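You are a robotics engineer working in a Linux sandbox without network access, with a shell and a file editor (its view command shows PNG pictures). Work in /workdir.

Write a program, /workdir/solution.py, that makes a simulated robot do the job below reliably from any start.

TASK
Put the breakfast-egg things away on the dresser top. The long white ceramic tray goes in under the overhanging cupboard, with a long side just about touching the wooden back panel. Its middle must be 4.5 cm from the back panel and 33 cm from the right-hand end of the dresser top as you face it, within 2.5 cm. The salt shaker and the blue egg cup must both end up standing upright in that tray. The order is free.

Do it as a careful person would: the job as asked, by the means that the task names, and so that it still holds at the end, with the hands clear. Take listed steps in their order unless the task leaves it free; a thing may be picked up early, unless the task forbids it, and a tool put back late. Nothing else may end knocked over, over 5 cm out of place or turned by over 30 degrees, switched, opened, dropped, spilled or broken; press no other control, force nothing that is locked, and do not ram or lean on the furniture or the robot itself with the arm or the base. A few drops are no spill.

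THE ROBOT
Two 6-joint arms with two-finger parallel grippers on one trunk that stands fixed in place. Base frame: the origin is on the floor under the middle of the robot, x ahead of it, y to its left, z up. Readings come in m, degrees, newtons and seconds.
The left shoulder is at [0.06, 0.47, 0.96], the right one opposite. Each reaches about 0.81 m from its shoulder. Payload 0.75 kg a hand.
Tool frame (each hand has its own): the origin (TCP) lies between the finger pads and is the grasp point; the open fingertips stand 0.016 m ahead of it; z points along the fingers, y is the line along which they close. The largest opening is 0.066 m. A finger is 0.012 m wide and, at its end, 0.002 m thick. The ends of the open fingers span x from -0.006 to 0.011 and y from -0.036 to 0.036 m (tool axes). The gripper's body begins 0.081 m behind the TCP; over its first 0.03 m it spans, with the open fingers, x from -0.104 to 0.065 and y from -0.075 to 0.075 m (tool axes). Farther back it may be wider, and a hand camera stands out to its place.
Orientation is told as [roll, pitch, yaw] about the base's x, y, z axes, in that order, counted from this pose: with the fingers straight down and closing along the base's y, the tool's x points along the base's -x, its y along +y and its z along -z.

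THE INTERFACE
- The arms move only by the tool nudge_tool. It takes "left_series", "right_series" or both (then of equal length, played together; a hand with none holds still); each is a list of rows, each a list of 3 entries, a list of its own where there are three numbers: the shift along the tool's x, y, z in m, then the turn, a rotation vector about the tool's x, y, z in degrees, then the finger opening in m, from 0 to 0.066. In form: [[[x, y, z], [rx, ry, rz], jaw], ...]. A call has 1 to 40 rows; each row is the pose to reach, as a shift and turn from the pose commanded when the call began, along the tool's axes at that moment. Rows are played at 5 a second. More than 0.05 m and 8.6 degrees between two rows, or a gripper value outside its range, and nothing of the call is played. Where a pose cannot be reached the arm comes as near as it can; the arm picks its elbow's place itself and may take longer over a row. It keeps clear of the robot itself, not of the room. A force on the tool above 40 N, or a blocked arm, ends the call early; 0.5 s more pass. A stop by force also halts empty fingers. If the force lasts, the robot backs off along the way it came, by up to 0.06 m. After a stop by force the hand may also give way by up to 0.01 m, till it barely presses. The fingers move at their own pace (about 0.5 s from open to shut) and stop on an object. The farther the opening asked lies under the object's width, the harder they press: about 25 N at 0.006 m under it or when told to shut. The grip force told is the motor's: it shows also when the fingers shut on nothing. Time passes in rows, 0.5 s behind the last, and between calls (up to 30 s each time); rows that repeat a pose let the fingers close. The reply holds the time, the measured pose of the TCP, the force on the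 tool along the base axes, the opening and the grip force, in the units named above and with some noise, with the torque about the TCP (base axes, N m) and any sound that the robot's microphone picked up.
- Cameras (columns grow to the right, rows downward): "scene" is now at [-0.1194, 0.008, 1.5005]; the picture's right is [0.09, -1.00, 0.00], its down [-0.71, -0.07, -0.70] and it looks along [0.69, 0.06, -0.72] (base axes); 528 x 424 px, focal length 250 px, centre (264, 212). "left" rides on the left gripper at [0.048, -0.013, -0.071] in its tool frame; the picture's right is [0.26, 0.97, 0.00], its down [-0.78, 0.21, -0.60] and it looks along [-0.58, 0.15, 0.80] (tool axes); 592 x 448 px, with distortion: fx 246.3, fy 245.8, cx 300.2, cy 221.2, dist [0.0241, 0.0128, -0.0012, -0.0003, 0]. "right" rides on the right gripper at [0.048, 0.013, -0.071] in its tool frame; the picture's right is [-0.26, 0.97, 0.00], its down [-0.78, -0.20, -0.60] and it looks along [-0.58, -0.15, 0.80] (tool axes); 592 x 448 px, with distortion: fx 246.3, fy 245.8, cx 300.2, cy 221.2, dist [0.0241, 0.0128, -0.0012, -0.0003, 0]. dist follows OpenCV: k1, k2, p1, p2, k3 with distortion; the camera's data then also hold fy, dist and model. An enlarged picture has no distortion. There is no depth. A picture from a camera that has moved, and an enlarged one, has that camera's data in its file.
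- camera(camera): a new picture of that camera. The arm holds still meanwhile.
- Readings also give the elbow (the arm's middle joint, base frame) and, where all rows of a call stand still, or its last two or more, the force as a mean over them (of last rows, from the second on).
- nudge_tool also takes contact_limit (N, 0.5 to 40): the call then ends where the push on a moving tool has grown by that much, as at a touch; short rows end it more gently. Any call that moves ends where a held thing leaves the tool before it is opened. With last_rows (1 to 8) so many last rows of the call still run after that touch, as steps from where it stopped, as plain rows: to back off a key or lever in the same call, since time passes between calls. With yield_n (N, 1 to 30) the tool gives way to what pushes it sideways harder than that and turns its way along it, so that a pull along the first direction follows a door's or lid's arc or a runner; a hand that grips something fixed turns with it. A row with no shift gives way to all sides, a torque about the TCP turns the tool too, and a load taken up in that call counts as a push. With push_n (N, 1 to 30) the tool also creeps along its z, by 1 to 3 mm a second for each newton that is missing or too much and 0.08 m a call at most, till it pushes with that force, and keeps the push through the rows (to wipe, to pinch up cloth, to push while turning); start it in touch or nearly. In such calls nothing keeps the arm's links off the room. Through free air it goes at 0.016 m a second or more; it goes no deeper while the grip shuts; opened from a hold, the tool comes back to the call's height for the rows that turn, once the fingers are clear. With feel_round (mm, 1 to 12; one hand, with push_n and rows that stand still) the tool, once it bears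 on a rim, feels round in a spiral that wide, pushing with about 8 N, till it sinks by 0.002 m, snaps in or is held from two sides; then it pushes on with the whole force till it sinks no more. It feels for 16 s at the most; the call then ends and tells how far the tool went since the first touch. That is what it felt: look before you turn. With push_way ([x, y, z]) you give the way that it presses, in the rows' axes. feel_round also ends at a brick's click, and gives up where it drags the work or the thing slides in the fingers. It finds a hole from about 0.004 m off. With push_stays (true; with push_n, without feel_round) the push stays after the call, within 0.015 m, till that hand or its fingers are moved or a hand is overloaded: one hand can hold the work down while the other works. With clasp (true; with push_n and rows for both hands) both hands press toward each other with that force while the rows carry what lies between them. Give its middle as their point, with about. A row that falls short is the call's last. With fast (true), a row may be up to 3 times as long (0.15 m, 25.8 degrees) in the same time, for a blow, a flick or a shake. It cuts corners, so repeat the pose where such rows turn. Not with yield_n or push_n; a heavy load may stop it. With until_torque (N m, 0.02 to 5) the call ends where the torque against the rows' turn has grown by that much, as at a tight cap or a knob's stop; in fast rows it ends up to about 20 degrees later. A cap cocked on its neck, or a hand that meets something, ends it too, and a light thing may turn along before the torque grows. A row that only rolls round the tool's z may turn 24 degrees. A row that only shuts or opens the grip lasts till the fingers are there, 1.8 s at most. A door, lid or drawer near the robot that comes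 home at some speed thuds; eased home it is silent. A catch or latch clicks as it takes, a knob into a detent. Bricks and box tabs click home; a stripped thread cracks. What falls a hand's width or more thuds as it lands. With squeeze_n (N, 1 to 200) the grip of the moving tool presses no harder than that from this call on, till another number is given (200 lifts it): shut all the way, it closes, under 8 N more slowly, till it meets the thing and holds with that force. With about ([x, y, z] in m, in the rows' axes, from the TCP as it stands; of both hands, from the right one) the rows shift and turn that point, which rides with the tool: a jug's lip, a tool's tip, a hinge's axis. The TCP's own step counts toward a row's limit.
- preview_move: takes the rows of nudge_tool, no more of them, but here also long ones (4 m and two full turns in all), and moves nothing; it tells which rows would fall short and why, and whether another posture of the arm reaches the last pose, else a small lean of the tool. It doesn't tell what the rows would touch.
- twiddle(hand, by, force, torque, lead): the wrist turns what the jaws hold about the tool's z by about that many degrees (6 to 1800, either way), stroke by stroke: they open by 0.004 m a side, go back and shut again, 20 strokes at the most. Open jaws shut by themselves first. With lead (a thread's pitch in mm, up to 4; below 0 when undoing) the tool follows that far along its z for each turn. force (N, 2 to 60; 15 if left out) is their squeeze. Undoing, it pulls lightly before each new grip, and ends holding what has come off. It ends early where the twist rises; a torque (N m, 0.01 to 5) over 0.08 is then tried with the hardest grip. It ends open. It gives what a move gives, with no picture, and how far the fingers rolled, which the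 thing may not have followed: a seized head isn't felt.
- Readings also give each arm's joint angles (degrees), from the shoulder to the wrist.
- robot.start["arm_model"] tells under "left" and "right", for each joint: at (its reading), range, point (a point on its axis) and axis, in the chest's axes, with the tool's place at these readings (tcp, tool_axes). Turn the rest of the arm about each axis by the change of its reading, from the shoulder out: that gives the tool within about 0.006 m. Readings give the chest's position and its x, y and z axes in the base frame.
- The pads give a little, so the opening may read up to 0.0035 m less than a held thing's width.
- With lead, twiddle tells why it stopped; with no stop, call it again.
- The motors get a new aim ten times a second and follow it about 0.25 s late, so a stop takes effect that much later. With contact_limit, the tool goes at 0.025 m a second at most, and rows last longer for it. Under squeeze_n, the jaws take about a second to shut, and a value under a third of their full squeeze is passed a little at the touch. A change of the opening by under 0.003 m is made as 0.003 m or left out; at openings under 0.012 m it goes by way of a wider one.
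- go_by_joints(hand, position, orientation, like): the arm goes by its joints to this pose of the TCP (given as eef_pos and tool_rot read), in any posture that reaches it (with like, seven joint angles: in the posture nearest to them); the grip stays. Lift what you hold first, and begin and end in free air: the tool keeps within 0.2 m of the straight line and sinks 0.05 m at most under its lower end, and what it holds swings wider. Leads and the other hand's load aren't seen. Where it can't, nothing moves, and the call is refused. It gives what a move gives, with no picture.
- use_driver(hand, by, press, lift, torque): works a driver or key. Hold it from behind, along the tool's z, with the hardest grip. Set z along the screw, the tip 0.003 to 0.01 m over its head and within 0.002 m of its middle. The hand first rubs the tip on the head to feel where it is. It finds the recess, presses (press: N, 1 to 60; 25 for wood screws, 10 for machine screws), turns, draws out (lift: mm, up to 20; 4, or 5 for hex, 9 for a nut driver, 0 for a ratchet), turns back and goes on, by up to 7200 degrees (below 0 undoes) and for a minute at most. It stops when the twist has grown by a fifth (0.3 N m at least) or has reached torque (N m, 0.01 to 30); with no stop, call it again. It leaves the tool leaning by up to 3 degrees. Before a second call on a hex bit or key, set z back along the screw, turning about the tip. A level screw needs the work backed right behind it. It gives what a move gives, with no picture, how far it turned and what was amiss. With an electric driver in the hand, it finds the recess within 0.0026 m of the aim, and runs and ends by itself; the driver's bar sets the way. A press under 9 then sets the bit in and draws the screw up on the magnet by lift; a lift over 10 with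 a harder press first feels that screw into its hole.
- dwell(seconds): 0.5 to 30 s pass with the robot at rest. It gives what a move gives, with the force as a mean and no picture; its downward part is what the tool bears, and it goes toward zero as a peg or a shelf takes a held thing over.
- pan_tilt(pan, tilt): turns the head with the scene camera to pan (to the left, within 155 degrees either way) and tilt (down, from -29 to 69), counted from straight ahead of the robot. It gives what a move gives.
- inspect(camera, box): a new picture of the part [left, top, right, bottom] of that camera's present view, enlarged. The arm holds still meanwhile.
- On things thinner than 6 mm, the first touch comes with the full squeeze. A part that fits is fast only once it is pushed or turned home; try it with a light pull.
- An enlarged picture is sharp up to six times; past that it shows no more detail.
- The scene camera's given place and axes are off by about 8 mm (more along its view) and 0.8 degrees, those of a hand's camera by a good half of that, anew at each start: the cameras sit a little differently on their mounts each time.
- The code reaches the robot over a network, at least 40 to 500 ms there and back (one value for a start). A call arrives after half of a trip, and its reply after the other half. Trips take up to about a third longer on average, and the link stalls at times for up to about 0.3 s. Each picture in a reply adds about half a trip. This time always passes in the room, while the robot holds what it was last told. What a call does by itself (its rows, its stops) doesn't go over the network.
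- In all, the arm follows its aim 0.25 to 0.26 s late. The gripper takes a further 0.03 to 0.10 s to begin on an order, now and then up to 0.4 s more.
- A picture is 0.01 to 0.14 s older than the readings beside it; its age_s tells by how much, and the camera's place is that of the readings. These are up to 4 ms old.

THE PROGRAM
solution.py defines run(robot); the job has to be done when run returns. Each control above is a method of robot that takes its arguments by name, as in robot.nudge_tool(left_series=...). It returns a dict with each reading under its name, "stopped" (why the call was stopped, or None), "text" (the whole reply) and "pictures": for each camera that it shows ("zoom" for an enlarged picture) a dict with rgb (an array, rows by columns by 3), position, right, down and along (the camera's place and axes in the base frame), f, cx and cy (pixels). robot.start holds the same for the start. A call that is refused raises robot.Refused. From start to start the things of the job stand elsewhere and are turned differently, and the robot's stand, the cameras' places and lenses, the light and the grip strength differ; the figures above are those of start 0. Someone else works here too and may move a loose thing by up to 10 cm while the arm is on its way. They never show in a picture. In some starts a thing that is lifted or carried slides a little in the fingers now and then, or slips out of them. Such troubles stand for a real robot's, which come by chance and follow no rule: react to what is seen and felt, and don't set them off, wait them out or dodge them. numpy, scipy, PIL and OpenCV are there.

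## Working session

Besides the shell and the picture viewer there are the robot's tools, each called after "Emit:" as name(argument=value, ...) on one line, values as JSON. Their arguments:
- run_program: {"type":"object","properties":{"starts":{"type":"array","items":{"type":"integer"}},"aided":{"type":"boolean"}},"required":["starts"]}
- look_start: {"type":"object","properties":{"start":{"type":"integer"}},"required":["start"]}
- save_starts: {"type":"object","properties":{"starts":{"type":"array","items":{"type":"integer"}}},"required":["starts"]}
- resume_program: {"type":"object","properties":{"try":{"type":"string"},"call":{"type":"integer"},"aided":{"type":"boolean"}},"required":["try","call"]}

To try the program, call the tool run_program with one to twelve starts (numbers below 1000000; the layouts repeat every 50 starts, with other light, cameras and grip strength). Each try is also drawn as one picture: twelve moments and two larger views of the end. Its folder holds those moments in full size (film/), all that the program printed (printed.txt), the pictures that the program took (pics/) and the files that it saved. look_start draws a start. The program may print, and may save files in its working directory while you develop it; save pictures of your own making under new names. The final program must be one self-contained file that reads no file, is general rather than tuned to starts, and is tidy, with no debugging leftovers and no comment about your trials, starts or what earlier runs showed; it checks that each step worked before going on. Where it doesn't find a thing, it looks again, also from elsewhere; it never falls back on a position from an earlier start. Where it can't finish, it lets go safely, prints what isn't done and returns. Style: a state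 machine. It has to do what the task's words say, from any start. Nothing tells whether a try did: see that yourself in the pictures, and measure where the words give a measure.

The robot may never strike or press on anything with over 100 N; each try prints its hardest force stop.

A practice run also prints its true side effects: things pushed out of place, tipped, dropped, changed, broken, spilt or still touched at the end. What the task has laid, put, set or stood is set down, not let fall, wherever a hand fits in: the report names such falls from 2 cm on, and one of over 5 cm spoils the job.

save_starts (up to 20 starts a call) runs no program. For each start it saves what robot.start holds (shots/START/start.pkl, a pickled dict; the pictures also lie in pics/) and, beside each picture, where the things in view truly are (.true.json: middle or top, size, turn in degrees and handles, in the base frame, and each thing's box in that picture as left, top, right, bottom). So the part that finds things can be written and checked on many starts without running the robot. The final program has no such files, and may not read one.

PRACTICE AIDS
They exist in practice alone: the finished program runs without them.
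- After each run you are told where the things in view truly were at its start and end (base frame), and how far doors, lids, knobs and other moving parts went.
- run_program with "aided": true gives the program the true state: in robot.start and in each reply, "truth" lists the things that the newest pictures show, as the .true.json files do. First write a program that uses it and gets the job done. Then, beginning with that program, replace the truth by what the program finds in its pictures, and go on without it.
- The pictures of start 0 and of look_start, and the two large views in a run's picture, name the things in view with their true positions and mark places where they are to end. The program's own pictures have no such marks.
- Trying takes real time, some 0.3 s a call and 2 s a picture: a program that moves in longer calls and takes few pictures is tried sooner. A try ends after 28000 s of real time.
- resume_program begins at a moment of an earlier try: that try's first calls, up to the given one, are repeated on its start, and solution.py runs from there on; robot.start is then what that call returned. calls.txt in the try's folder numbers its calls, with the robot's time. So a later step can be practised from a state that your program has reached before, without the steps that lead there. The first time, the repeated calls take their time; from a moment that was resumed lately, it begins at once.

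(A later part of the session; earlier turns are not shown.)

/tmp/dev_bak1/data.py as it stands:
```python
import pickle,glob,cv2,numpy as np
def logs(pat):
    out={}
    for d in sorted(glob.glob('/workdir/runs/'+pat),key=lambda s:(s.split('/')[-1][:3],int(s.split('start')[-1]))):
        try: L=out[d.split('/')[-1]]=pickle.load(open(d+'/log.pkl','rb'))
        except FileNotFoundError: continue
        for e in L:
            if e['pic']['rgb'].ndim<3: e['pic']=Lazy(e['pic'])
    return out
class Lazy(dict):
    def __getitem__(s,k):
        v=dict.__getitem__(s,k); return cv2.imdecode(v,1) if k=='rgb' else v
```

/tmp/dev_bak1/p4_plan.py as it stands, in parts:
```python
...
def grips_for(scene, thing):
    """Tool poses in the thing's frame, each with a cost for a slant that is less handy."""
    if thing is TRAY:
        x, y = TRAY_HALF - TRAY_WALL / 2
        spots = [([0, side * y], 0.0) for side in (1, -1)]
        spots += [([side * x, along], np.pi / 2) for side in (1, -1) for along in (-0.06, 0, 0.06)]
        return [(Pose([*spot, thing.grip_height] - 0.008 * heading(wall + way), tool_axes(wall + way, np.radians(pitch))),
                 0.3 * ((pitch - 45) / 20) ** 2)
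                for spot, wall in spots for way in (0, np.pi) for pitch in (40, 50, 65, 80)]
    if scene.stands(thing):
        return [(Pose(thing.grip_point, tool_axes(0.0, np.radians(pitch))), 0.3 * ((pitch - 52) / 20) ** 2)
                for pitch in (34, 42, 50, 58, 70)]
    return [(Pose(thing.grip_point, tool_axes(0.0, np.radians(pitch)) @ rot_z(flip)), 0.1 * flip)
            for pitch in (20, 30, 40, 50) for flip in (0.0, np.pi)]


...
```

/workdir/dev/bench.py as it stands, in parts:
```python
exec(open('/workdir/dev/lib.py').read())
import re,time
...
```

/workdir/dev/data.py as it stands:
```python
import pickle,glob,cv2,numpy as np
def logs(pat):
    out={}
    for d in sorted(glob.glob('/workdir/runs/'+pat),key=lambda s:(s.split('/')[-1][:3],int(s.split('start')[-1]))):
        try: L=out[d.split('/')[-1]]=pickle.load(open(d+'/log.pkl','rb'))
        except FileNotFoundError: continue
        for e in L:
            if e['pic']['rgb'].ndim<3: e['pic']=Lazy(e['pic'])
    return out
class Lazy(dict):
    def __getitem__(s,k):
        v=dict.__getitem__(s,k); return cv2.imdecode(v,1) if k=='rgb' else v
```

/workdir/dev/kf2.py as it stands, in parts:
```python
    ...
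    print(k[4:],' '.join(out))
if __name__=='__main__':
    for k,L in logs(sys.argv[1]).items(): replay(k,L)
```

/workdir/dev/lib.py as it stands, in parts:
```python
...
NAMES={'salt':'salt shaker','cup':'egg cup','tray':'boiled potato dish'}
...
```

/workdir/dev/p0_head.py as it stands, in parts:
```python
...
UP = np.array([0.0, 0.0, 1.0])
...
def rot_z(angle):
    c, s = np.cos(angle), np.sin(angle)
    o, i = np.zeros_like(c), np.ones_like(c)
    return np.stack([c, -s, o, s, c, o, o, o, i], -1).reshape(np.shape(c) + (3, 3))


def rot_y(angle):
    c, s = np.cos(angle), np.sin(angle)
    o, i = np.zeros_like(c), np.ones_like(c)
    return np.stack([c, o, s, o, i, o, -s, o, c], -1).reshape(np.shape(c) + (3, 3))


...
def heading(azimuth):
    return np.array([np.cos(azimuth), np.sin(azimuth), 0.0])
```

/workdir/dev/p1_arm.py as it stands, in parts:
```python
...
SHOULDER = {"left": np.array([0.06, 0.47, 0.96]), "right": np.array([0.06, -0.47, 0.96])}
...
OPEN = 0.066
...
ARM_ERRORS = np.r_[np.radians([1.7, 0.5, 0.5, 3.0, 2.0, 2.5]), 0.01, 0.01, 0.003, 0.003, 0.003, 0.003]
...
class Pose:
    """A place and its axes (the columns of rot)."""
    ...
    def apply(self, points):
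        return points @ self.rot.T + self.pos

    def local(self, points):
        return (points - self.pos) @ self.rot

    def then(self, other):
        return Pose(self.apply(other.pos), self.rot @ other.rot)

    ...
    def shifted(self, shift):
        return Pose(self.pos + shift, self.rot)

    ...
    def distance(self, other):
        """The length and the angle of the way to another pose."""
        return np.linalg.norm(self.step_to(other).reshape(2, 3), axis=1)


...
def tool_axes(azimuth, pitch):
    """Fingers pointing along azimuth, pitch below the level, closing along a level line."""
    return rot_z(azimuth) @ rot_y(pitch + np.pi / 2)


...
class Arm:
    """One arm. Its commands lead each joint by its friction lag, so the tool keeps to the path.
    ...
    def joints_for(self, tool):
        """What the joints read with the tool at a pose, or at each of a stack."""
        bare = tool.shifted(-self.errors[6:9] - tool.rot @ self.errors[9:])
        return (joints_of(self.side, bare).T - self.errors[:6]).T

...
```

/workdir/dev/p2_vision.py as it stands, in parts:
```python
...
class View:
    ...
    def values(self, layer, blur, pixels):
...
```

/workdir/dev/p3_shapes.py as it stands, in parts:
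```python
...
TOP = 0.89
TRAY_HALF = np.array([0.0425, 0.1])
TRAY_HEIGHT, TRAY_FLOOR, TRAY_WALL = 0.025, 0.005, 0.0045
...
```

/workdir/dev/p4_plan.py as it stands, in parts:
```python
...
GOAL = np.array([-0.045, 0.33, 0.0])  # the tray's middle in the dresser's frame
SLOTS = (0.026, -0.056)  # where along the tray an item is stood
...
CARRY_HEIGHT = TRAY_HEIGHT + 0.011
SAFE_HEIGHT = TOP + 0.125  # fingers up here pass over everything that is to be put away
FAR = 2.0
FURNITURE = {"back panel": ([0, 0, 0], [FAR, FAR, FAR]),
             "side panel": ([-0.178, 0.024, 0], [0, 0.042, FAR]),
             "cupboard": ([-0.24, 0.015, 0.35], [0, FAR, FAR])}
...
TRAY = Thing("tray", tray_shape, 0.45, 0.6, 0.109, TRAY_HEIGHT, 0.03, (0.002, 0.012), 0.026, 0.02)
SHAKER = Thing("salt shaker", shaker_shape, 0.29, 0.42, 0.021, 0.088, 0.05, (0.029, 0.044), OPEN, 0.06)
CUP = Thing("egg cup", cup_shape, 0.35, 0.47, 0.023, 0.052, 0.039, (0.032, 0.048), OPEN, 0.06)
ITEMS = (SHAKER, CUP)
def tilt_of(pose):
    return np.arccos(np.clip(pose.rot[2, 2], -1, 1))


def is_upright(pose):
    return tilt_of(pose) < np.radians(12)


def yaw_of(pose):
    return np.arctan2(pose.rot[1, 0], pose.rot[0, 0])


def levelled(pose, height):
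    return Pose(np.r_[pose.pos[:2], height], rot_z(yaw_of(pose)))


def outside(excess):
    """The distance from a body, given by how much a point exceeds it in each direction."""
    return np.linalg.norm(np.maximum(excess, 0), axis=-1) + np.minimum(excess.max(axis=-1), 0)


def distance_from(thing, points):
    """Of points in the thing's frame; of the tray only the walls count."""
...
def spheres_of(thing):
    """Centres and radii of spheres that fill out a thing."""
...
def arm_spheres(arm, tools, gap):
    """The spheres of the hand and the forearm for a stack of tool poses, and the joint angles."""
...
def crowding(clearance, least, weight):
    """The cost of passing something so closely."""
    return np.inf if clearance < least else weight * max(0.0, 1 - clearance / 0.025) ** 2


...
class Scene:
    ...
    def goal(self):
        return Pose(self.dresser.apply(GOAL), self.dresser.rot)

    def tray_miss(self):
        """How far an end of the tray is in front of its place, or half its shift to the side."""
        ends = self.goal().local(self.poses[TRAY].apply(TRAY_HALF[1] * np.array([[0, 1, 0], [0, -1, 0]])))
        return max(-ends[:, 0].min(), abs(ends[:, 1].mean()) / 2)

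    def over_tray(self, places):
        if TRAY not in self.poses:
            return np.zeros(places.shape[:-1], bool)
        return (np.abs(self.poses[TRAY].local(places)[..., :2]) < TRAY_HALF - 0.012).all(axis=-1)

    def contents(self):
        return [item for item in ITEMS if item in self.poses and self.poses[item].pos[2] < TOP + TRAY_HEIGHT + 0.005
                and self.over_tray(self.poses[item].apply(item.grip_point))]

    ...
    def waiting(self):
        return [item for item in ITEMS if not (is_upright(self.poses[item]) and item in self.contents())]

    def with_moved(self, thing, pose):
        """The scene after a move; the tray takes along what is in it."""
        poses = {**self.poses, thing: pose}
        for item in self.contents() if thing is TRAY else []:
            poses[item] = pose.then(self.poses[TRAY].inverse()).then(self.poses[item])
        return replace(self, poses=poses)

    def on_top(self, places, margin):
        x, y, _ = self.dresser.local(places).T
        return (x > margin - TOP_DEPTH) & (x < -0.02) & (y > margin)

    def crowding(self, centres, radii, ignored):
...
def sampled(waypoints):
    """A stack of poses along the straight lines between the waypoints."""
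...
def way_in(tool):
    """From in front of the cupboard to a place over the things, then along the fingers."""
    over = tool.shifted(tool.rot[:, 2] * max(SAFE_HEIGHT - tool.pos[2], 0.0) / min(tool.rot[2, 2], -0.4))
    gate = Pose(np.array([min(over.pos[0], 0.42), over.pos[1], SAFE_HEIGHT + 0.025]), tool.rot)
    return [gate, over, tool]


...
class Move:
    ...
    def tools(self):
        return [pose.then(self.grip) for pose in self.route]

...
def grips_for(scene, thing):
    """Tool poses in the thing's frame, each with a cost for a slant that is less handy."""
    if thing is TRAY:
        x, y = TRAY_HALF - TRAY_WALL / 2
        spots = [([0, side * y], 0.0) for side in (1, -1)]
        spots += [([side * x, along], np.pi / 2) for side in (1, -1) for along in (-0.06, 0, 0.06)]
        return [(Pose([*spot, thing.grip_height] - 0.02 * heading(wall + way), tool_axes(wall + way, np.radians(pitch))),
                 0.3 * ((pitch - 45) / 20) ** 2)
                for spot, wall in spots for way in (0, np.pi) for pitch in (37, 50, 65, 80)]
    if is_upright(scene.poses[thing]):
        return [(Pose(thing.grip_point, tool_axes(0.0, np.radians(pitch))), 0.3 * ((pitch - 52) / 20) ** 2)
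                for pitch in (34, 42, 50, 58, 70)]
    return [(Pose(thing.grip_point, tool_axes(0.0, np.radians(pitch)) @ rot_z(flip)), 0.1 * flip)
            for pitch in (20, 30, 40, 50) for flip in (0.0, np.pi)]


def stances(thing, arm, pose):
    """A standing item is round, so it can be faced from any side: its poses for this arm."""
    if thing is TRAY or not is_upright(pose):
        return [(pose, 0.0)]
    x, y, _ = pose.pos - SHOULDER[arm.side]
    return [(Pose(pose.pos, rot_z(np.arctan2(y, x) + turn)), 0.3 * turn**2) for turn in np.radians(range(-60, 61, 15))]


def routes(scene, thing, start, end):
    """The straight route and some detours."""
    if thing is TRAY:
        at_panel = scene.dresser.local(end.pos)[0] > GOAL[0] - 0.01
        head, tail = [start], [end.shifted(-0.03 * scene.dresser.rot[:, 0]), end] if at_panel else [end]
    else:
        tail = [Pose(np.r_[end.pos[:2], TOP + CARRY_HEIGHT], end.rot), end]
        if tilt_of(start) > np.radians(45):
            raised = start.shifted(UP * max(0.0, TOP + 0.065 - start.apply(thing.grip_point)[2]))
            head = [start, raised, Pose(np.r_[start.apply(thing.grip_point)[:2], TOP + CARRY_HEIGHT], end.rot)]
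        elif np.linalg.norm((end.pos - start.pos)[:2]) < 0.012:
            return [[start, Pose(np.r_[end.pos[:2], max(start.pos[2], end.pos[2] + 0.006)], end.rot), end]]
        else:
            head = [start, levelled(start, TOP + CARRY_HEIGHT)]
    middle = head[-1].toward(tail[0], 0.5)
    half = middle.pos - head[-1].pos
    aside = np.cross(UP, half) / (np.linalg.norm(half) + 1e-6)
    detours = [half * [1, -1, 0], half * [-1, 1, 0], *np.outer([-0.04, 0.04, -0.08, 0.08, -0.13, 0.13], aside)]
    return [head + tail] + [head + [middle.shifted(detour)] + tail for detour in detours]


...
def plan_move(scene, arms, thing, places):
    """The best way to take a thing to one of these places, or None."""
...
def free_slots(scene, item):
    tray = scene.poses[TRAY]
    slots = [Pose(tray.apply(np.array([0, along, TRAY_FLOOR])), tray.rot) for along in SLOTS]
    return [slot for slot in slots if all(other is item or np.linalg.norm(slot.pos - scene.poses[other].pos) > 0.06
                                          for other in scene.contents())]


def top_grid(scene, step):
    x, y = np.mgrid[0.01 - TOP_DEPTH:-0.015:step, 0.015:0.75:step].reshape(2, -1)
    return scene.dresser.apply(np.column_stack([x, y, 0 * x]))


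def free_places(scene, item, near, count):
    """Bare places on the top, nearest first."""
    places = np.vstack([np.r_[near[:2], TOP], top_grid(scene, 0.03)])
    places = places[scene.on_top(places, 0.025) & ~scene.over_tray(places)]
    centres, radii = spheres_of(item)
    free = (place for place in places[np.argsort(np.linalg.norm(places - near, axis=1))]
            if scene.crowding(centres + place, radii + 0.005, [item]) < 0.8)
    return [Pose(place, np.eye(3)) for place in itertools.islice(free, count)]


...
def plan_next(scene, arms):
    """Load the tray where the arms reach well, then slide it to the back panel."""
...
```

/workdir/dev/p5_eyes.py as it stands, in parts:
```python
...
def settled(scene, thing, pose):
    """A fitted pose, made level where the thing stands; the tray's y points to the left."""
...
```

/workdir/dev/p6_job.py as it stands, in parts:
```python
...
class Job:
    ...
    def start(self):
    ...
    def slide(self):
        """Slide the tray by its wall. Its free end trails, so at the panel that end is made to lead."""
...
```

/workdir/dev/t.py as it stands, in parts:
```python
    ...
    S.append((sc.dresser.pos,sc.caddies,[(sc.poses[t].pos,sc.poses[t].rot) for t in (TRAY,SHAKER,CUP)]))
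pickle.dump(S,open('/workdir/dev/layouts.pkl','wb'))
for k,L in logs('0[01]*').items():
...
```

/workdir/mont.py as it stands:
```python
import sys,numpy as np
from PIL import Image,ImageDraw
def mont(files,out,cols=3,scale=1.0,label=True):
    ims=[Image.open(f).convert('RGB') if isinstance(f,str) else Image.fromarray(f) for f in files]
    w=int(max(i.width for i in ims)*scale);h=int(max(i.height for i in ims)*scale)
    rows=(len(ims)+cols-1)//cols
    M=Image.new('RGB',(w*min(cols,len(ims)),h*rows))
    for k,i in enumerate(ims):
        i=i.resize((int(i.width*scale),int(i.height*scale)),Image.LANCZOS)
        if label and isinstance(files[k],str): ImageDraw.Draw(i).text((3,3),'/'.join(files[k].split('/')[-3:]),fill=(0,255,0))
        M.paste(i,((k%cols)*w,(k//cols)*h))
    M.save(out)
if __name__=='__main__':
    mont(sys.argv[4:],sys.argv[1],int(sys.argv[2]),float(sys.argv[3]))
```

```bash
cd /workdir; python - <<'E'
p='/workdir/dev/p4_plan.py'; s=open(p).read()
s=s.replace('- 0.02 * heading(wall + way)','- 0.008 * heading(wall + way)').replace('for pitch in (37, 50, 65, 80)]','for pitch in (40, 45, 52, 65, 80)]'); open(p,'w').write(s)
E
cat > dev/stress.py <<'E'
exec(open('/workdir/dev/lib.py').read())
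import pickle,time
LAY=pickle.load(open('/workdir/dev/layouts.pkl','rb'))
def describe(m):
    t=m.tools(); z=t[0].rot[:,2]; z2=t[-1].rot[:,2]
    return '%s/%s p%.0f az%.0f>%.0f b%.0f c%.1f'%(m.thing.name[:4],m.arm.side[0],np.degrees(np.arcsin(-z[2])),np.degrees(np.arctan2(z[1],z[0])),np.degrees(np.arctan2(z2[1],z2[0])),np.degrees(m.arm.joints_for(sampled(t))[2].min()),m.cost)
def valid(sc,t,margin=0.008):
    c,r=spheres_of(t); P=sc.poses[t]; pts=P.apply(c)
    if not sc.on_top(pts if t is not TRAY else P.pos[None],0.015 if t is not TRAY else 0.028).all() or sc.dresser.local(pts)[:,1].min()<0.02: return False
    if t is not TRAY and sc.over_tray(pts).any(): return False
    if t is TRAY and any(sc.over_tray(sc.poses[i].pos) for i in ITEMS if i.name not in getattr(sc,'inside',[])): return False
    return np.isfinite(sc.crowding(pts,r+margin,[t]+[i for i in ITEMS if i.name in getattr(sc,'inside',[])]))
def make(seed,mode):
    rng=np.random.default_rng(seed); o,cad,P=LAY[rng.integers(20)]; D=Pose(o.copy(),np.eye(3)); U=rng.uniform
    cad=np.array([-0.173,max(cad[1],0.526)])
    at=lambda x,y,yaw=0:D.then(Pose(np.array([x,y,0]),rot_z(yaw)))
    while True:
        sc=Scene(D,cad,{TRAY:at(U(-.405,-.125),U(.245,.42)),SHAKER:at(U(-.415,-.25),U(.06,.265)),CUP:at(U(-.39,-.19),U(.065,.235))})
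        if all(valid(sc,t,0.035) for t in sc.poses): break
    if mode in('moved','lying'):
        while True:
            t=[TRAY,SHAKER,CUP][rng.integers(3)] if mode=='moved' else ITEMS[rng.integers(2)]; p=sc.poses[t]
            if mode=='moved': q=Pose(p.pos+U(.05,.1)*heading(U(0,6.28)),rot_z(np.radians(U(-15,15))))
            else:
                end=sc.poses[TRAY].pos; q=Pose(p.pos+U(0,1)*(end-p.pos)+U(0,.05)*heading(U(0,6.28))+(0.021 if t is SHAKER else 0.02)*UP,rot_z(U(0,6.28))@rot_y(np.radians(93 if t is SHAKER else 87)))
            s2=replace(sc,poses={**sc.poses,t:q})
            if valid(s2,t,0.006 if mode=='moved' else -0.003): sc=s2; break
    if mode=='intray':
        t=ITEMS[rng.integers(2)]; tr=sc.poses[TRAY]; other=[i for i in ITEMS if i is not t][0]
        if rng.random()<.5: sc.poses[other]=tr.then(Pose(np.array([0,SLOTS[0],TRAY_FLOOR]),np.eye(3)))
        while True:
            q=tr.then(Pose(np.array([U(-.03,.03),U(-.09,.09),0.026]),rot_z(U(0,6.28))@rot_y(np.pi/2))) if rng.random()<.5 else tr.then(Pose(np.array([U(-.016,.016),U(-.073,.073),TRAY_FLOOR]),np.eye(3)))
            c,r=spheres_of(t); pts=q.apply(c)
            if (distance_from(TRAY,tr.local(pts))-r).min()>-0.003 and sc.over_tray(pts).all() and (distance_from(other,sc.poses[other].local(pts))-r).min()>0: sc.poses[t]=q; break
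    arms=[Arm(None,s) for s in SHOULDER]
    for a in arms: a.errors=rng.normal(size=12)*ARM_ERRORS*np.r_[[0.9]*6,0,0,0,.5,.5,.5]
    return sc,arms,rng
def where(sc):
    return ' '.join('%s(%.0f,%.0f%s)'%(t.name[:3],*(1000*sc.dresser.local(p.apply(t.grip_point))[:2]),'' if is_upright(p) and t is not TRAY else (',y%.0f' if t is TRAY else ',L%.0f')%np.degrees(np.arctan2(p.rot[1,2],p.rot[0,2]) if t is not TRAY else yaw_of(p))) for t,p in sc.poses.items())+' oy%.2f'%sc.dresser.pos[1]
def simulate(sc,arms,rng):
    out=[]; t0=time.time()
    for k in range(10):
        if not sc.waiting() and sc.tray_miss()<0.007: return True,out,time.time()-t0,sc
        m=plan_next(sc,arms)
        if m is None: break
        out.append(describe(m)); end=m.route[-1].shifted(np.r_[rng.normal(0,0.0025 if m.thing is not TRAY else 0.001,2),0])
        sc=sc.with_moved(m.thing,settled(sc,m.thing,end))
    return False,out,time.time()-t0,sc
if __name__=='__main__':
    mode=sys.argv[1]; seeds=eval(sys.argv[2]); N=[]; bad=0; T=[]
    for s in seeds:
        sc,arms,rng=make(s,mode); ok,out,t,end=simulate(sc,arms,rng); N.append(len(out)); bad+=not ok; T.append(t)
        if not ok or len(sys.argv)>3: print(mode,s,ok,'%.0fs'%t,where(end if not ok else sc),'|',' | '.join(out),flush=True)
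    print(mode,'failed',bad,'of',len(N),'moves',np.bincount(N),'time mean %.0f max %.0f'%(np.mean(T),max(T)))
E
export OMP_NUM_THREADS=1; (python dev/stress.py plain 'range(30)' > /tmp/a &  python dev/stress.py moved 'range(30)' > /tmp/b; wait); cat /tmp/a /tmp/b
```

```text
plain failed 0 of 30 moves [ 0  0  0 24  6] time mean 6 max 19
moved failed 0 of 30 moves [ 0  0  0 21  9] time mean 7 max 18
```

```bash
cd /workdir; export OMP_NUM_THREADS=1; ( (python dev/stress.py lying 'range(30)'; python dev/stress.py intray 'range(16)') > /tmp/a 2>&1 &  timeout 560 python dev/stress.py moved 'range(30,90)' > /tmp/b 2>&1; wait); cat /tmp/a /tmp/b
```

```text
lying 1 False 26s tra(-354,364,y0) sal(-358,309) egg(-209,198,L-89) oy-0.22 | tray/l p45 az0>0 b55 c3.3 | salt/r p50 az40>43 b46 c1.1
lying 4 False 32s tra(-262,416,y0) sal(-259,444) egg(-316,204,L-35) oy-0.12 | salt/l p58 az-23>-19 b82 c1.4
lying 6 False 7s tra(-131,390,y0) sal(-127,415) egg(-217,345,L67) oy-0.17 | salt/l p34 az-39>-37 b42 c2.1
lying 11 False 13s tra(-251,417,y0) sal(-267,269,L-48) egg(-250,445) oy-0.22 | egg /l p34 az-39>1 b48 c2.1
lying 12 False 16s tra(-217,295,y0) sal(-263,152,L-28) egg(-216,238) oy-0.22 | tray/l p45 az-90>-90 b47 c1.6 | egg /r p50 az-25>60 b28 c10.8
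lying 13 False 18s tra(-166,387,y0) sal(-163,333) egg(-164,203,L103) oy-0.22 | salt/l p34 az-77>-64 b46 c1.7
lying 14 False 18s tra(-176,361,y0) sal(-177,300) egg(-228,196,L77) oy-0.22 | salt/l p50 az-56>-36 b49 c1.1
lying 18 False 17s tra(-156,411,y0) sal(-241,286,L-77) egg(-160,436) oy-0.22 | egg /l p34 az-19>5 b43 c2.5
lying 21 False 21s tra(-235,369,y0) sal(-236,314) egg(-207,157,L71) oy-0.22 | salt/l p50 az-59>-39 b68 c1.1
lying 22 False 20s tra(-149,313,y0) sal(-314,118,L-73) egg(-288,178) oy-0.17 | 
lying 25 False 27s tra(-356,330,y0) sal(-292,168,L-26) egg(-359,271) oy-0.22 | tray/l p45 az-90>-90 b65 c1.0 | egg /r p58 az41>41 b47 c1.4
lying 27 False 23s tra(-279,358,y0) sal(-210,196,L15) egg(-281,301) oy-0.22 | egg /l p58 az-52>-42 b49 c1.2
lying 28 False 24s tra(-157,379,y0) sal(-156,408) egg(-275,229,L6) oy-0.22 | salt/l p34 az-50>2 b50 c2.0
lying failed 13 of 30 moves [1 9 3 9 8] time mean 17 max 38
intray 3 False 4s tra(-360,374,y0) sal(-346,342) egg(-287,138) oy-0.22 | 
intray 9 False 1s tra(-148,250,y0) sal(-343,159) egg(-139,223) oy-0.17 | 
intray 10 False 2s tra(-183,253,y0) sal(-312,111) egg(-181,209,L-38) oy-0.17 | 
intray 15 False 2s tra(-186,308,y0) sal(-318,111) egg(-182,317,L62) oy-0.22 | 
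intray failed 4 of 16 moves [4 9 1 1 1] time mean 2 max 8
moved 43 False 21s tra(-327,319,y0) sal(-328,264) egg(-103,206) oy-0.22 | salt/r p50 az37>38 b54 c1.0
moved 83 False 7s tra(-108,388,y-9) sal(-118,334) egg(-103,410) oy-0.12 | salt/l p50 az-34>-39 b51 c1.3 | egg /l p50 az-58>-32 b59 c2.0
moved 88 False 6s tra(-190,429,y-13) sal(-182,459) egg(-204,378) oy-0.22 | salt/l p50 az-51>-10 b54 c1.3 | egg /l p42 az-60>13 b46 c2.3
moved failed 3 of 60 moves [ 0  1  2 46 11] time mean 7 max 21
```

```bash
cd /workdir; python - <<'E'
p='/workdir/dev/p4_plan.py'; s=open(p).read()
s=s.replace('''for pitch in (20, 30, 40, 50) for flip''','''for pitch in (-50, -35, -20, 0, 25, 35, 45, 55) for flip''')
a=s.index('def routes('); b=s.index('    middle = head[-1].toward')
s=s[:a]+'''def lifted(item, pose):
    """High enough to pass over the tray's wall and, if the item lies, to be turned up."""
    if tilt_of(pose) < np.radians(45):
        return levelled(pose, TOP + CARRY_HEIGHT)
    return pose.shifted(UP * max(0.0, TOP + 0.062 - pose.apply(item.grip_point)[2]))


def routes(scene, thing, start, end):
    """The straight route and some detours."""
    if thing is TRAY:
        at_panel = scene.dresser.local(end.pos)[0] > GOAL[0] - 0.01
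        head, tail = [start], [end.shifted(-0.03 * scene.dresser.rot[:, 0]), end] if at_panel else [end]
    elif np.linalg.norm((end.pos - start.pos)[:2]) < 0.012 and start.distance(end)[1] < np.radians(45):
        return [[start, end.shifted(UP * max(start.pos[2] - end.pos[2], 0.006)), end]]
    else:
        head, tail = [start, lifted(thing, start)], [lifted(thing, end), end]
        if is_upright(end) and not is_upright(head[1]):
            head.append(Pose(np.r_[start.apply(thing.grip_point)[:2], TOP + CARRY_HEIGHT], end.rot))
'''+s[b:]
a=s.index('def free_places(')
s=s[:a]+'''def is_free(scene, item, pose):
    centres, radii = spheres_of(item)
    centres = pose.apply(centres)
    return (scene.on_top(centres, 0.025).all() and not scene.over_tray(centres).any()
            and scene.crowding(centres, radii + 0.005, [item]) < 0.8)


def free_places(scene, item, near, count, step=0.03):
    """Bare places on the top for an item to stand on, nearest first."""
    places = np.vstack([np.r_[near[:2], TOP], top_grid(scene, step)])
    poses = (Pose(place, np.eye(3)) for place in places[np.argsort(np.linalg.norm(places - near, axis=1))])
    return list(itertools.islice((pose for pose in poses if is_free(scene, item, pose)), count))


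def handier_poses(scene, thing):
    """Where a thing could be put first, so that the job gets easier."""
    if thing is TRAY:
        places = top_grid(scene, 0.035)
        places = places[scene.on_top(places, 0.06) & (scene.dresser.local(places)[:, 1] > 0.12)]
        effort = np.linalg.norm(places - scene.poses[TRAY].pos, axis=1)
        for place in [scene.poses[item].pos for item in scene.waiting()]:
            shoulder = min(SHOULDER.values(), key=lambda shoulder: np.linalg.norm(shoulder - place))
            effort += 5 * np.maximum(np.linalg.norm(places - shoulder, axis=1) - 0.62, 0)
        centres, radii = spheres_of(TRAY)
        poses = (Pose(place, scene.dresser.rot) for place in places[np.argsort(effort)])
        free = (pose for pose in poses if scene.crowding(pose.apply(centres), radii, [TRAY, *scene.contents()]) < 0.05
                and len(replace(scene, poses={**scene.poses, TRAY: pose}).contents()) <= len(scene.contents()))
        return list(itertools.islice(free, 14))
    if thing not in scene.waiting():
        return free_slots(scene, thing)
    here = scene.poses[thing]
    poses = free_places(scene, thing, np.array([min(here.pos[0], 0.42), here.pos[1], TOP]), 6, 0.06)
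    if not is_upright(here):
        turns = [rot_z(azimuth) @ rot_y(np.pi / 2) for azimuth in np.radians([180, 135, 225, 90, 270, 45, -45])]
        lying = [Pose(pose.pos + thing.radius * UP - rot @ thing.grip_point, rot) for pose in poses for rot in turns]
        poses += [pose for pose in lying if is_free(scene, thing, pose)]
    return poses


def plan_directly(scene, arms):
    """The next move of the job itself, or None, and the cost of the loading or the last slide."""
    if not scene.waiting():
        move = plan_move(scene, arms, TRAY, [scene.goal()])
        return move, move.cost if move else HOPELESS
    best, best_cost = None, HOPELESS * len(scene.waiting())
    for item in scene.waiting():
        for slot in free_slots(scene, item):
            move = plan_move(scene, arms, item, [slot])
            if move and move.cost < best_cost:
                after = scene.with_moved(item, move.route[-1])
                cost = move.cost + (min(plan_directly(after, arms)[1], 8.0) if after.waiting() else 0.0)
                if cost < best_cost:
                    best, best_cost = move, cost
    return best, best_cost


def plan_preparing(scene, arms, thing, cost_to_beat):
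    """A move of this thing that makes the job easier, or None."""
    best = None
    for tried, pose in enumerate(handier_poses(scene, thing)):
        if best and tried >= 3:
            break
        move = plan_move(scene, arms, thing, [pose])
        cost = plan_directly(scene.with_moved(thing, pose), arms)[1] + 0.4 * move.cost + 0.5 if move else np.inf
        if cost < cost_to_beat:
            best, cost_to_beat = move, cost
    return best


def plan_next(scene, arms):
    """Load the tray where the arms reach well, then slide it to the back panel."""
    move, cost = plan_directly(scene, arms)
    if not move or scene.waiting() and cost > 2.6 * len(scene.waiting()):
        move = plan_preparing(scene, arms, TRAY, cost) or move
    for item in sorted(ITEMS, key=scene.contents().__contains__):
        move = move or plan_preparing(scene, arms, item, cost)
    return move
'''
s=s.replace("FAR = 2.0\n","HOPELESS = 20.0  # the cost put on a move for which no way is found\nFAR = 2.0\n")
open(p,'w').write(s)
E
export OMP_NUM_THREADS=1; ( (python dev/stress.py lying '[1,4,6,11,12,13,14]' v; python dev/stress.py intray '[3,9,10,15]' v) > /tmp/a 2>&1 &  (python dev/stress.py lying '[18,21,22,25,27,28]' v; python dev/stress.py moved '[43,83,88]' v) > /tmp/b 2>&1; wait); cat /tmp/a /tmp/b
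```

```text
lying 1 False 27s tra(-354,364,y0) sal(-358,309) egg(-209,198,L-89) oy-0.22 | tray/l p45 az0>0 b55 c3.3 | salt/r p50 az40>43 b46 c1.1
lying 4 True 41s tra(-262,416,y0) sal(-402,185) egg(-316,204,L-35) oy-0.12 | salt/l p58 az-23>-19 b82 c1.4 | egg /l p67 az-35>-135 b51 c2.6 | egg /l p65 az45>17 b50 c6.0 | tray/l p52 az0>0 b42 c4.5
lying 6 False 8s tra(-131,390,y0) sal(-127,415) egg(-217,345,L67) oy-0.17 | salt/l p34 az-39>-37 b42 c2.1
lying 11 False 13s tra(-251,417,y0) sal(-267,269,L-48) egg(-250,445) oy-0.22 | egg /l p34 az-39>1 b48 c2.1
lying 12 False 17s tra(-217,295,y0) sal(-263,152,L-28) egg(-216,238) oy-0.22 | tray/l p45 az-90>-90 b47 c1.6 | egg /r p50 az-25>60 b28 c10.8
lying 13 False 18s tra(-166,387,y0) sal(-163,333) egg(-164,203,L103) oy-0.22 | salt/l p34 az-77>-64 b46 c1.7
lying 14 True 21s tra(-176,361,y0) sal(-369,194) egg(-228,196,L77) oy-0.22 | salt/l p50 az-56>-36 b49 c1.1 | egg /r p37 az77>90 b55 c2.1 | egg /l p45 az-90>-45 b38 c3.0 | tray/l p40 az0>0 b40 c2.9
lying failed 5 of 7 moves [0 3 2 0 2] time mean 21 max 41
intray 3 True 9s tra(-360,374,y0) sal(-346,342) egg(-287,138) oy-0.22 | salt/l p58 az-14>-25 b83 c1.1 | egg /r p50 az43>44 b45 c1.4 | tray/l p40 az0>0 b38 c3.4
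intray 9 True 6s tra(-148,250,y0) sal(-343,159) egg(-139,223) oy-0.17 | egg /l p34 az-22>-24 b40 c2.4 | salt/l p42 az-38>-33 b53 c1.1 | tray/l p40 az0>0 b49 c1.8
intray 10 False 5s tra(-183,253,y0) sal(-312,111) egg(-181,209,L-38) oy-0.17 | 
intray 15 False 4s tra(-186,308,y0) sal(-318,111) egg(-182,317,L62) oy-0.22 | 
intray failed 2 of 4 moves [2 0 0 2] time mean 6 max 9
lying 18 False 19s tra(-156,411,y0) sal(-241,286,L-77) egg(-160,436) oy-0.22 | egg /l p34 az-19>5 b43 c2.5
lying 21 False 24s tra(-235,369,y0) sal(-236,314) egg(-207,157,L71) oy-0.22 | salt/l p50 az-59>-39 b68 c1.1
lying 22 False 26s tra(-149,313,y0) sal(-314,118,L-73) egg(-288,178) oy-0.17 | 
lying 25 False 28s tra(-356,330,y0) sal(-292,168,L-26) egg(-359,271) oy-0.22 | tray/l p45 az-90>-90 b65 c1.0 | egg /r p58 az41>41 b47 c1.4
lying 27 True 25s tra(-279,358,y0) sal(-210,196,L15) egg(-321,196) oy-0.22 | egg /l p58 az-52>-42 b49 c1.2 | salt/r p43 az15>90 b48 c1.7 | tray/l p52 az0>0 b47 c1.4 | salt/l p45 az-90>-44 b42 c1.9 | tray/l p40 az0>0 b38 c3.1
lying 28 True 29s tra(-157,379,y0) sal(-410,70) egg(-275,229,L6) oy-0.22 | salt/l p34 az-50>2 b50 c2.0 | egg /r p37 az6>90 b52 c1.7 | egg /l p55 az-90>11 b38 c3.4 | tray/l p40 az0>0 b37 c3.7
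lying failed 4 of 6 moves [1 2 1 0 1 1] time mean 25 max 29
moved 43 False 22s tra(-327,319,y0) sal(-328,264) egg(-103,206) oy-0.22 | salt/r p50 az37>38 b54 c1.0
moved 83 False 9s tra(-108,388,y-9) sal(-118,334) egg(-103,410) oy-0.12 | salt/l p50 az-34>-39 b51 c1.3 | egg /l p50 az-58>-32 b59 c2.0
moved 88 False 8s tra(-190,429,y-13) sal(-182,459) egg(-204,378) oy-0.22 | salt/l p50 az-51>-10 b54 c1.3 | egg /l p42 az-60>13 b46 c2.3
moved failed 3 of 3 moves [0 1 2] time mean 13 max 22
```

```bash
cd /workdir; python - <<'E'
import pickle
s=pickle.load(open('/workdir/shots/0/start.pkl','rb')); print(s['arm_model']['left']['range'])
E
cat > dev/why.py <<'E'
exec(open('/workdir/dev/stress.py').read().split("if __name__")[0])
def why(scene,arm,way,gap,ignored):
    tools=sampled(way); c,r,j=arm_spheres(arm,tools,gap); _,lean,bend,roll,pitch,twist=d=np.degrees(j); o=[]
    if bend.min()<24: return 'far'
    if bend.max()>150: o.append('near')
    if lean.max()>78: o.append('lean')
    if pitch.min()<=8: o.append('sing')
    if pitch.max()>=122: o.append('wp%.0f'%pitch.max())
    if np.abs(roll).max()>168: o.append('roll')
    if np.abs(twist).max()>168: o.append('twist')
    if np.abs(np.diff(d)).max()>40: o.append('jump')
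    h=(c[...,2]-r).min()-TOP
    if h<0.002: o.append('top%.0f'%(1000*h))
    local=scene.dresser.local(c)
    for n,(lo,hi) in {**FURNITURE,'caddies':([*scene.caddies,0],[0,FAR,0.16])}.items():
        x=(outside(np.maximum(lo-local,local-hi))-r).min()
        if x<0.003 and n not in ignored: o.append('%s%.0f'%(n[:4],1000*x))
    for t,p in scene.poses.items():
        x=(distance_from(t,p.local(c))-r).min()
        if t not in ignored and x<(0 if t is TRAY else 0.004): o.append('%s%.0f'%(t.name[:3],1000*x))
    return ','.join(o) or 'OK'
def report(sc,arms,t):
    print(where(sc),t.name)
    for arm in arms:
        o=[]
        for g,_ in grips_for(sc,t):
            for st,_ in stances(t,arm,sc.poses[t]):
                T=st.then(g); w=why(sc,arm,[arm.rest,*way_in(T)],t.take_opening,[] if t is TRAY else [t]); z=T.rot[:,2]
                if w!='far' and w.count(',')<2: o.append('a%.0fp%.0f%s:%s'%(np.degrees(np.arctan2(z[1],z[0])),np.degrees(np.arcsin(-z[2])),'f' if T.rot[2,0]>0 else '',w))
        print('   ',arm.side,' '.join(o[:14]))
if __name__=='__main__':
    for a in sys.argv[1:]:
        mode,seed=a.split(':'); sc,arms,rng=make(int(seed),mode)
        if mode=='moved':
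            ok,out,t,sc=simulate(sc,arms,rng)
        for t in [i for i in sc.waiting() if mode=='moved' or not is_upright(sc.poses[i])] or [TRAY]: report(sc,arms,t)
E
python dev/why.py lying:1 lying:6 lying:11 lying:12 lying:13 lying:18 lying:21 lying:22 lying:25 moved:43 moved:83 moved:88
```

```text
[[-175.0, 175.0], [-104.0, 70.0], [0.0, 0.0], [2.0, 178.0], [-175.0, 175.0], [-105.0, 126.0], [-175.0, 175.0]]
tra(-139,270,y0) sal(-258,124) egg(-209,198,L-89) oy-0.22 egg cup
    left 
    right 
tra(-131,390,y0) sal(-285,70) egg(-217,345,L67) oy-0.17 egg cup
    left 
    right 
tra(-251,417,y0) sal(-267,269,L-48) egg(-293,125) oy-0.22 salt shaker
    left a-48p43:tra-3 a-48p43f:twist,tra-2 a-48p58:top1,tra-4 a-48p58f:twist,tra-0 a-48p73:top1 a-48p73f:twist,jump
    right 
tra(-333,318,y0) sal(-263,152,L-28) egg(-204,109) oy-0.22 salt shaker
    left a-28p43:tra-1
    right 
tra(-166,387,y0) sal(-372,76) egg(-164,203,L103) oy-0.22 egg cup
    left 
    right 
tra(-156,411,y0) sal(-241,286,L-77) egg(-255,171) oy-0.22 salt shaker
    left a-77p43:tra-3 a-77p43f:tra-4 a-77p58:top1,tra-3 a-77p58f:tra-1
    right 
tra(-235,369,y0) sal(-400,189) egg(-207,157,L71) oy-0.22 egg cup
    left 
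    right a71p37:side-11 a71p37f:top-9,side-11 a71p52:side-11 a71p52f:side-11 a71p67:side-10
tra(-149,313,y0) sal(-314,118,L-73) egg(-288,178) oy-0.17 salt shaker
    left a-73p43:egg-16 a-73p43f:egg-17 a-73p58:top1,egg-12 a-73p58f:egg-8
    right a107p62f:OK a107p62:top1 a107p52f:OK a107p52:top2 a107p42f:top0 a107p42:OK a107p32f:top-26 a107p32:OK
tra(-230,351,y0) sal(-292,168,L-26) egg(-309,97) oy-0.22 salt shaker
    left a-26p43:OK a-26p58:top1,egg-1
    right 
tra(-327,319,y0) sal(-328,264) egg(-103,206) oy-0.22 egg cup
    left 
    right 
tra(-108,388,y-9) sal(-118,334) egg(-103,410) oy-0.12 tray
    left a-9p40:cadd-0 a-9p45:cadd-0 a-9p52:cadd-0 a-9p65:cadd1 a-9p40:sal-5 a-9p45:sal-6 a-9p52:sal-9 a-9p65:sal-17
    right 
tra(-190,429,y-13) sal(-182,459) egg(-204,378) oy-0.22 tray
    left a-13p40:sing,cadd-4 a-13p45:cadd-3 a-13p52:cadd-5 a-13p65:cadd-10 a-13p40:egg-6 a-13p45:egg-7 a-13p52:egg-8 a-13p65:egg-9 a-103p40:cadd-42,sal-19 a-103p45:cadd-31,sal-18 a-103p52:cadd-19,sal-21 a-103p80:cupb-15,sal-17 a-103p40:cadd-63 a-103p45:cadd-59
    right 
```

```bash
cd /workdir; cat > dev/t.py <<'E'
exec(open('/workdir/dev/lib.py').read())
for pat in ('007*','008*','009*','010*','011*'):
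  for k,L in logs(pat).items():
    last={}
    for e in L:
        T=np.array(e['r']['left_eef_pos']),np.array(e['r']['right_eef_pos'])
        for n in NAMES.values():
            if n in e['truth']:
                c=np.array(e['truth'][n]['centre']); y=e['truth'][n]['yaw']
                if n in last and np.linalg.norm((c-last[n][0])[:2])>0.02 and abs(c[2]-last[n][0][2])<0.002 and e['tag'] not in('slide','drag') and c[2]<{'s':.936,'e':.918,'b':.905}[n[0]] and min(np.linalg.norm(t-c) for t in T)>0.05: print(k,e['tag'],n[:4],last[n][0][:2],'->',(1000*(c-last[n][0]))[:2].round(),'%.0f'%(1000*np.linalg.norm(c-last[n][0])),'yaw',(y-last[n][1]+180)%360-180,'t',e['r']['time_s'])
                last[n]=c,y
E
python dev/t.py; grep -h "dresser" runs/01[01]*/dev.txt | sed 's/.*caddies//' | tr '\n' ' '
```

```text
007_start17 saltnear boil [0.36  0.062] -> [-16. 103.] 104 yaw -10.0 t 43.5
007_start17 saltover boil [0.344 0.165] -> [19. 65.] 68 yaw 6.0 t 52.6
007_start17 cupnear boil [0.363 0.23 ] -> [-6. 35.] 36 yaw -7.0 t 93.5
008_start1 tray boil [0.378 0.188] -> [49. 43.] 65 yaw -3.0 t 58.5
008_start8 tray boil [0.586 0.192] -> [56. 27.] 62 yaw 0.0 t 45.1
008_start11 cup egg  [ 0.425 -0.131] -> [96. 17.] 97 yaw 14.0 t 44.7
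010_start2 survey boil [0.69  0.107] -> [33.  0.] 33 yaw 0.0 t 140.2
010_start5 approach boil [0.637 0.063] -> [35. 88.] 95 yaw 1.0 t 40.9
010_start18 approach egg  [ 0.377 -0.152] -> [52. -5.] 52 yaw -2.0 t 28.8
011_start19 grip egg  [ 0.565 -0.15 ] -> [37. 44.] 57 yaw 5.0 t 36.8
 [-210.0 610.0]  [-225.0 610.0]  [-170.0 585.0]  [-165.0 550.0]  [-235.0 615.0]  [-170.0 530.0]  [-120.0 615.0]  [-165.0 650.0]  [-125.0 610.0]  [-235.0 615.0]  [-135.0 610.0]  [-200.0 615.0]  [-235.0 610.0]  [-170.0 590.0]  [-165.0 645.0]  [-170.0 545.0] 
```

```bash
cd /workdir; python - <<'E'
p='/workdir/dev/p4_plan.py'; s=open(p).read()
s=s.replace('for pitch in (34, 42, 50, 58, 70)]','for pitch in (27, 34, 42, 50, 58, 70)]')
s=s.replace('''    return [(Pose(thing.grip_point, tool_axes(0.0, np.radians(pitch)) @ rot_z(flip)), 0.1 * flip)''','''    above_axis = thing.grip_point - [0.004, 0, 0]
    return [(Pose(above_axis, tool_axes(0.0, np.radians(pitch)) @ rot_z(flip)), 0.1 * flip)''')
open(p,'w').write(s)
p='/workdir/dev/stress.py'; s=open(p).read()
s=s.replace("heading(U(0,6.28)),rot_z(np.radians(U(-15,15))))","heading(U(-1.6,1.6)),rot_z(np.radians(U(-6,6))))").replace("cad=np.array([-0.173,max(cad[1],0.526)])","cad=np.array([[-0.17,0.53],[-0.17,0.55],[-0.17,0.585],[-0.235,0.61],[-0.13,0.61],[-0.165,0.65]][rng.integers(6)])")
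s=s.replace("if all(valid(sc,t,0.035) for t in sc.poses): break","if all(valid(sc,t,0.035) for t in sc.poses) and np.linalg.norm(np.maximum(cad-D.local(sc.poses[TRAY].pos)[:2]-TRAY_HALF,0))>0.08: break")
open(p,'w').write(s)
E
export OMP_NUM_THREADS=1; (timeout 570 python dev/stress.py moved 'range(100,160)' > /tmp/a 2>&1 &  timeout 570 python dev/stress.py moved 'range(160,220)' > /tmp/b 2>&1; wait); cat /tmp/a /tmp/b
```

```text
moved 113 False 33s tra(-379,331,y0) sal(-378,275) egg(-111,225) oy-0.22 | salt/r p58 az46>43 b52 c0.9
moved failed 1 of 60 moves [ 0  1  0 44 15] time mean 8 max 33
moved failed 0 of 60 moves [ 0  0  0 44 16] time mean 8 max 47
```

```bash
cd /workdir; python dev/why.py moved:113 moved:43; cat > dev/t.py <<'E'
exec(open('/workdir/dev/why.py').read().split("if __name__")[0])
sc,arms,rng=make(113,'moved'); ok,out,t,sc=simulate(sc,arms,rng)
for a in arms:
    print(np.degrees(a.errors[:6]).round(1))
    for g,_ in grips_for(sc,CUP)[:2]:
        print([int(np.degrees(a.joints_for(st.then(g))[2])) for st,_ in stances(CUP,a,sc.poses[CUP])])
E
python dev/t.py
```

```text
tra(-379,331,y0) sal(-378,275) egg(-111,225) oy-0.22 egg cup
    left a-53p27:OK a-38p27:sing a-23p27:OK
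    right a23p27:OK a38p27:sing a53p27:side-18
tra(-44,329,y0) sal(-43,357) egg(-46,272) oy-0.22 tray
    left a0p40:OK a0p45:OK
    right Traceback (most recent call last):
  File "/workdir/dev/t.py", line 1, in <module>
    exec(open('/workdir/dev/why.py').read().split("if __name__")[0])
    ~~~~^^^^^^^^^^^^^^^^^^^^^^^^^^^^^^^^^^^^^^^^^^^^^^^^^^^^^^^^^^^^
  File "<string>", line 1
    exec(open('/workdir/dev/stress.py').read().split("
                                                     ^
SyntaxError: unterminated string literal (detected at line 1)
```

```bash
cd /workdir; sed -i 's/if __name__==.__main__.:/if __name__=="__main__" and len(sys.argv)>1 and ":" in sys.argv[1]:/' dev/why.py; cat > dev/t.py <<'E'
exec(open('/workdir/dev/why.py').read())
sc,arms,rng=make(113,'moved'); sc=sc.with_moved(SHAKER,free_slots(sc,SHAKER)[1])
for a in arms:
    for g,_ in grips_for(sc,CUP)[:2]:
        for st,_ in stances(CUP,a,sc.poses[CUP]):
            T=st.then(g); w=why(sc,a,[a.rest,*way_in(T)],OPEN,[CUP])
            if w=='OK': print(a.side,int(np.degrees(yaw_of(st))),np.degrees(a.joints_for(T)).round(),np.degrees(a.joints_for(T.shifted(0.036*UP))).round())
E
python dev/t.py
```

```text
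left -53 [-29.  72.  26. -42.  27.  47.] [-29.  71.  21. -36.  31.  40.]
left -23 [-38.  71.  27.  40.  26. -48.] [-38.  70.  22.  34.  30. -40.]
right 23 [ 45.  72.  25. -43.  25.  47.] [ 45.  70.  21. -37.  29.  40.]
```

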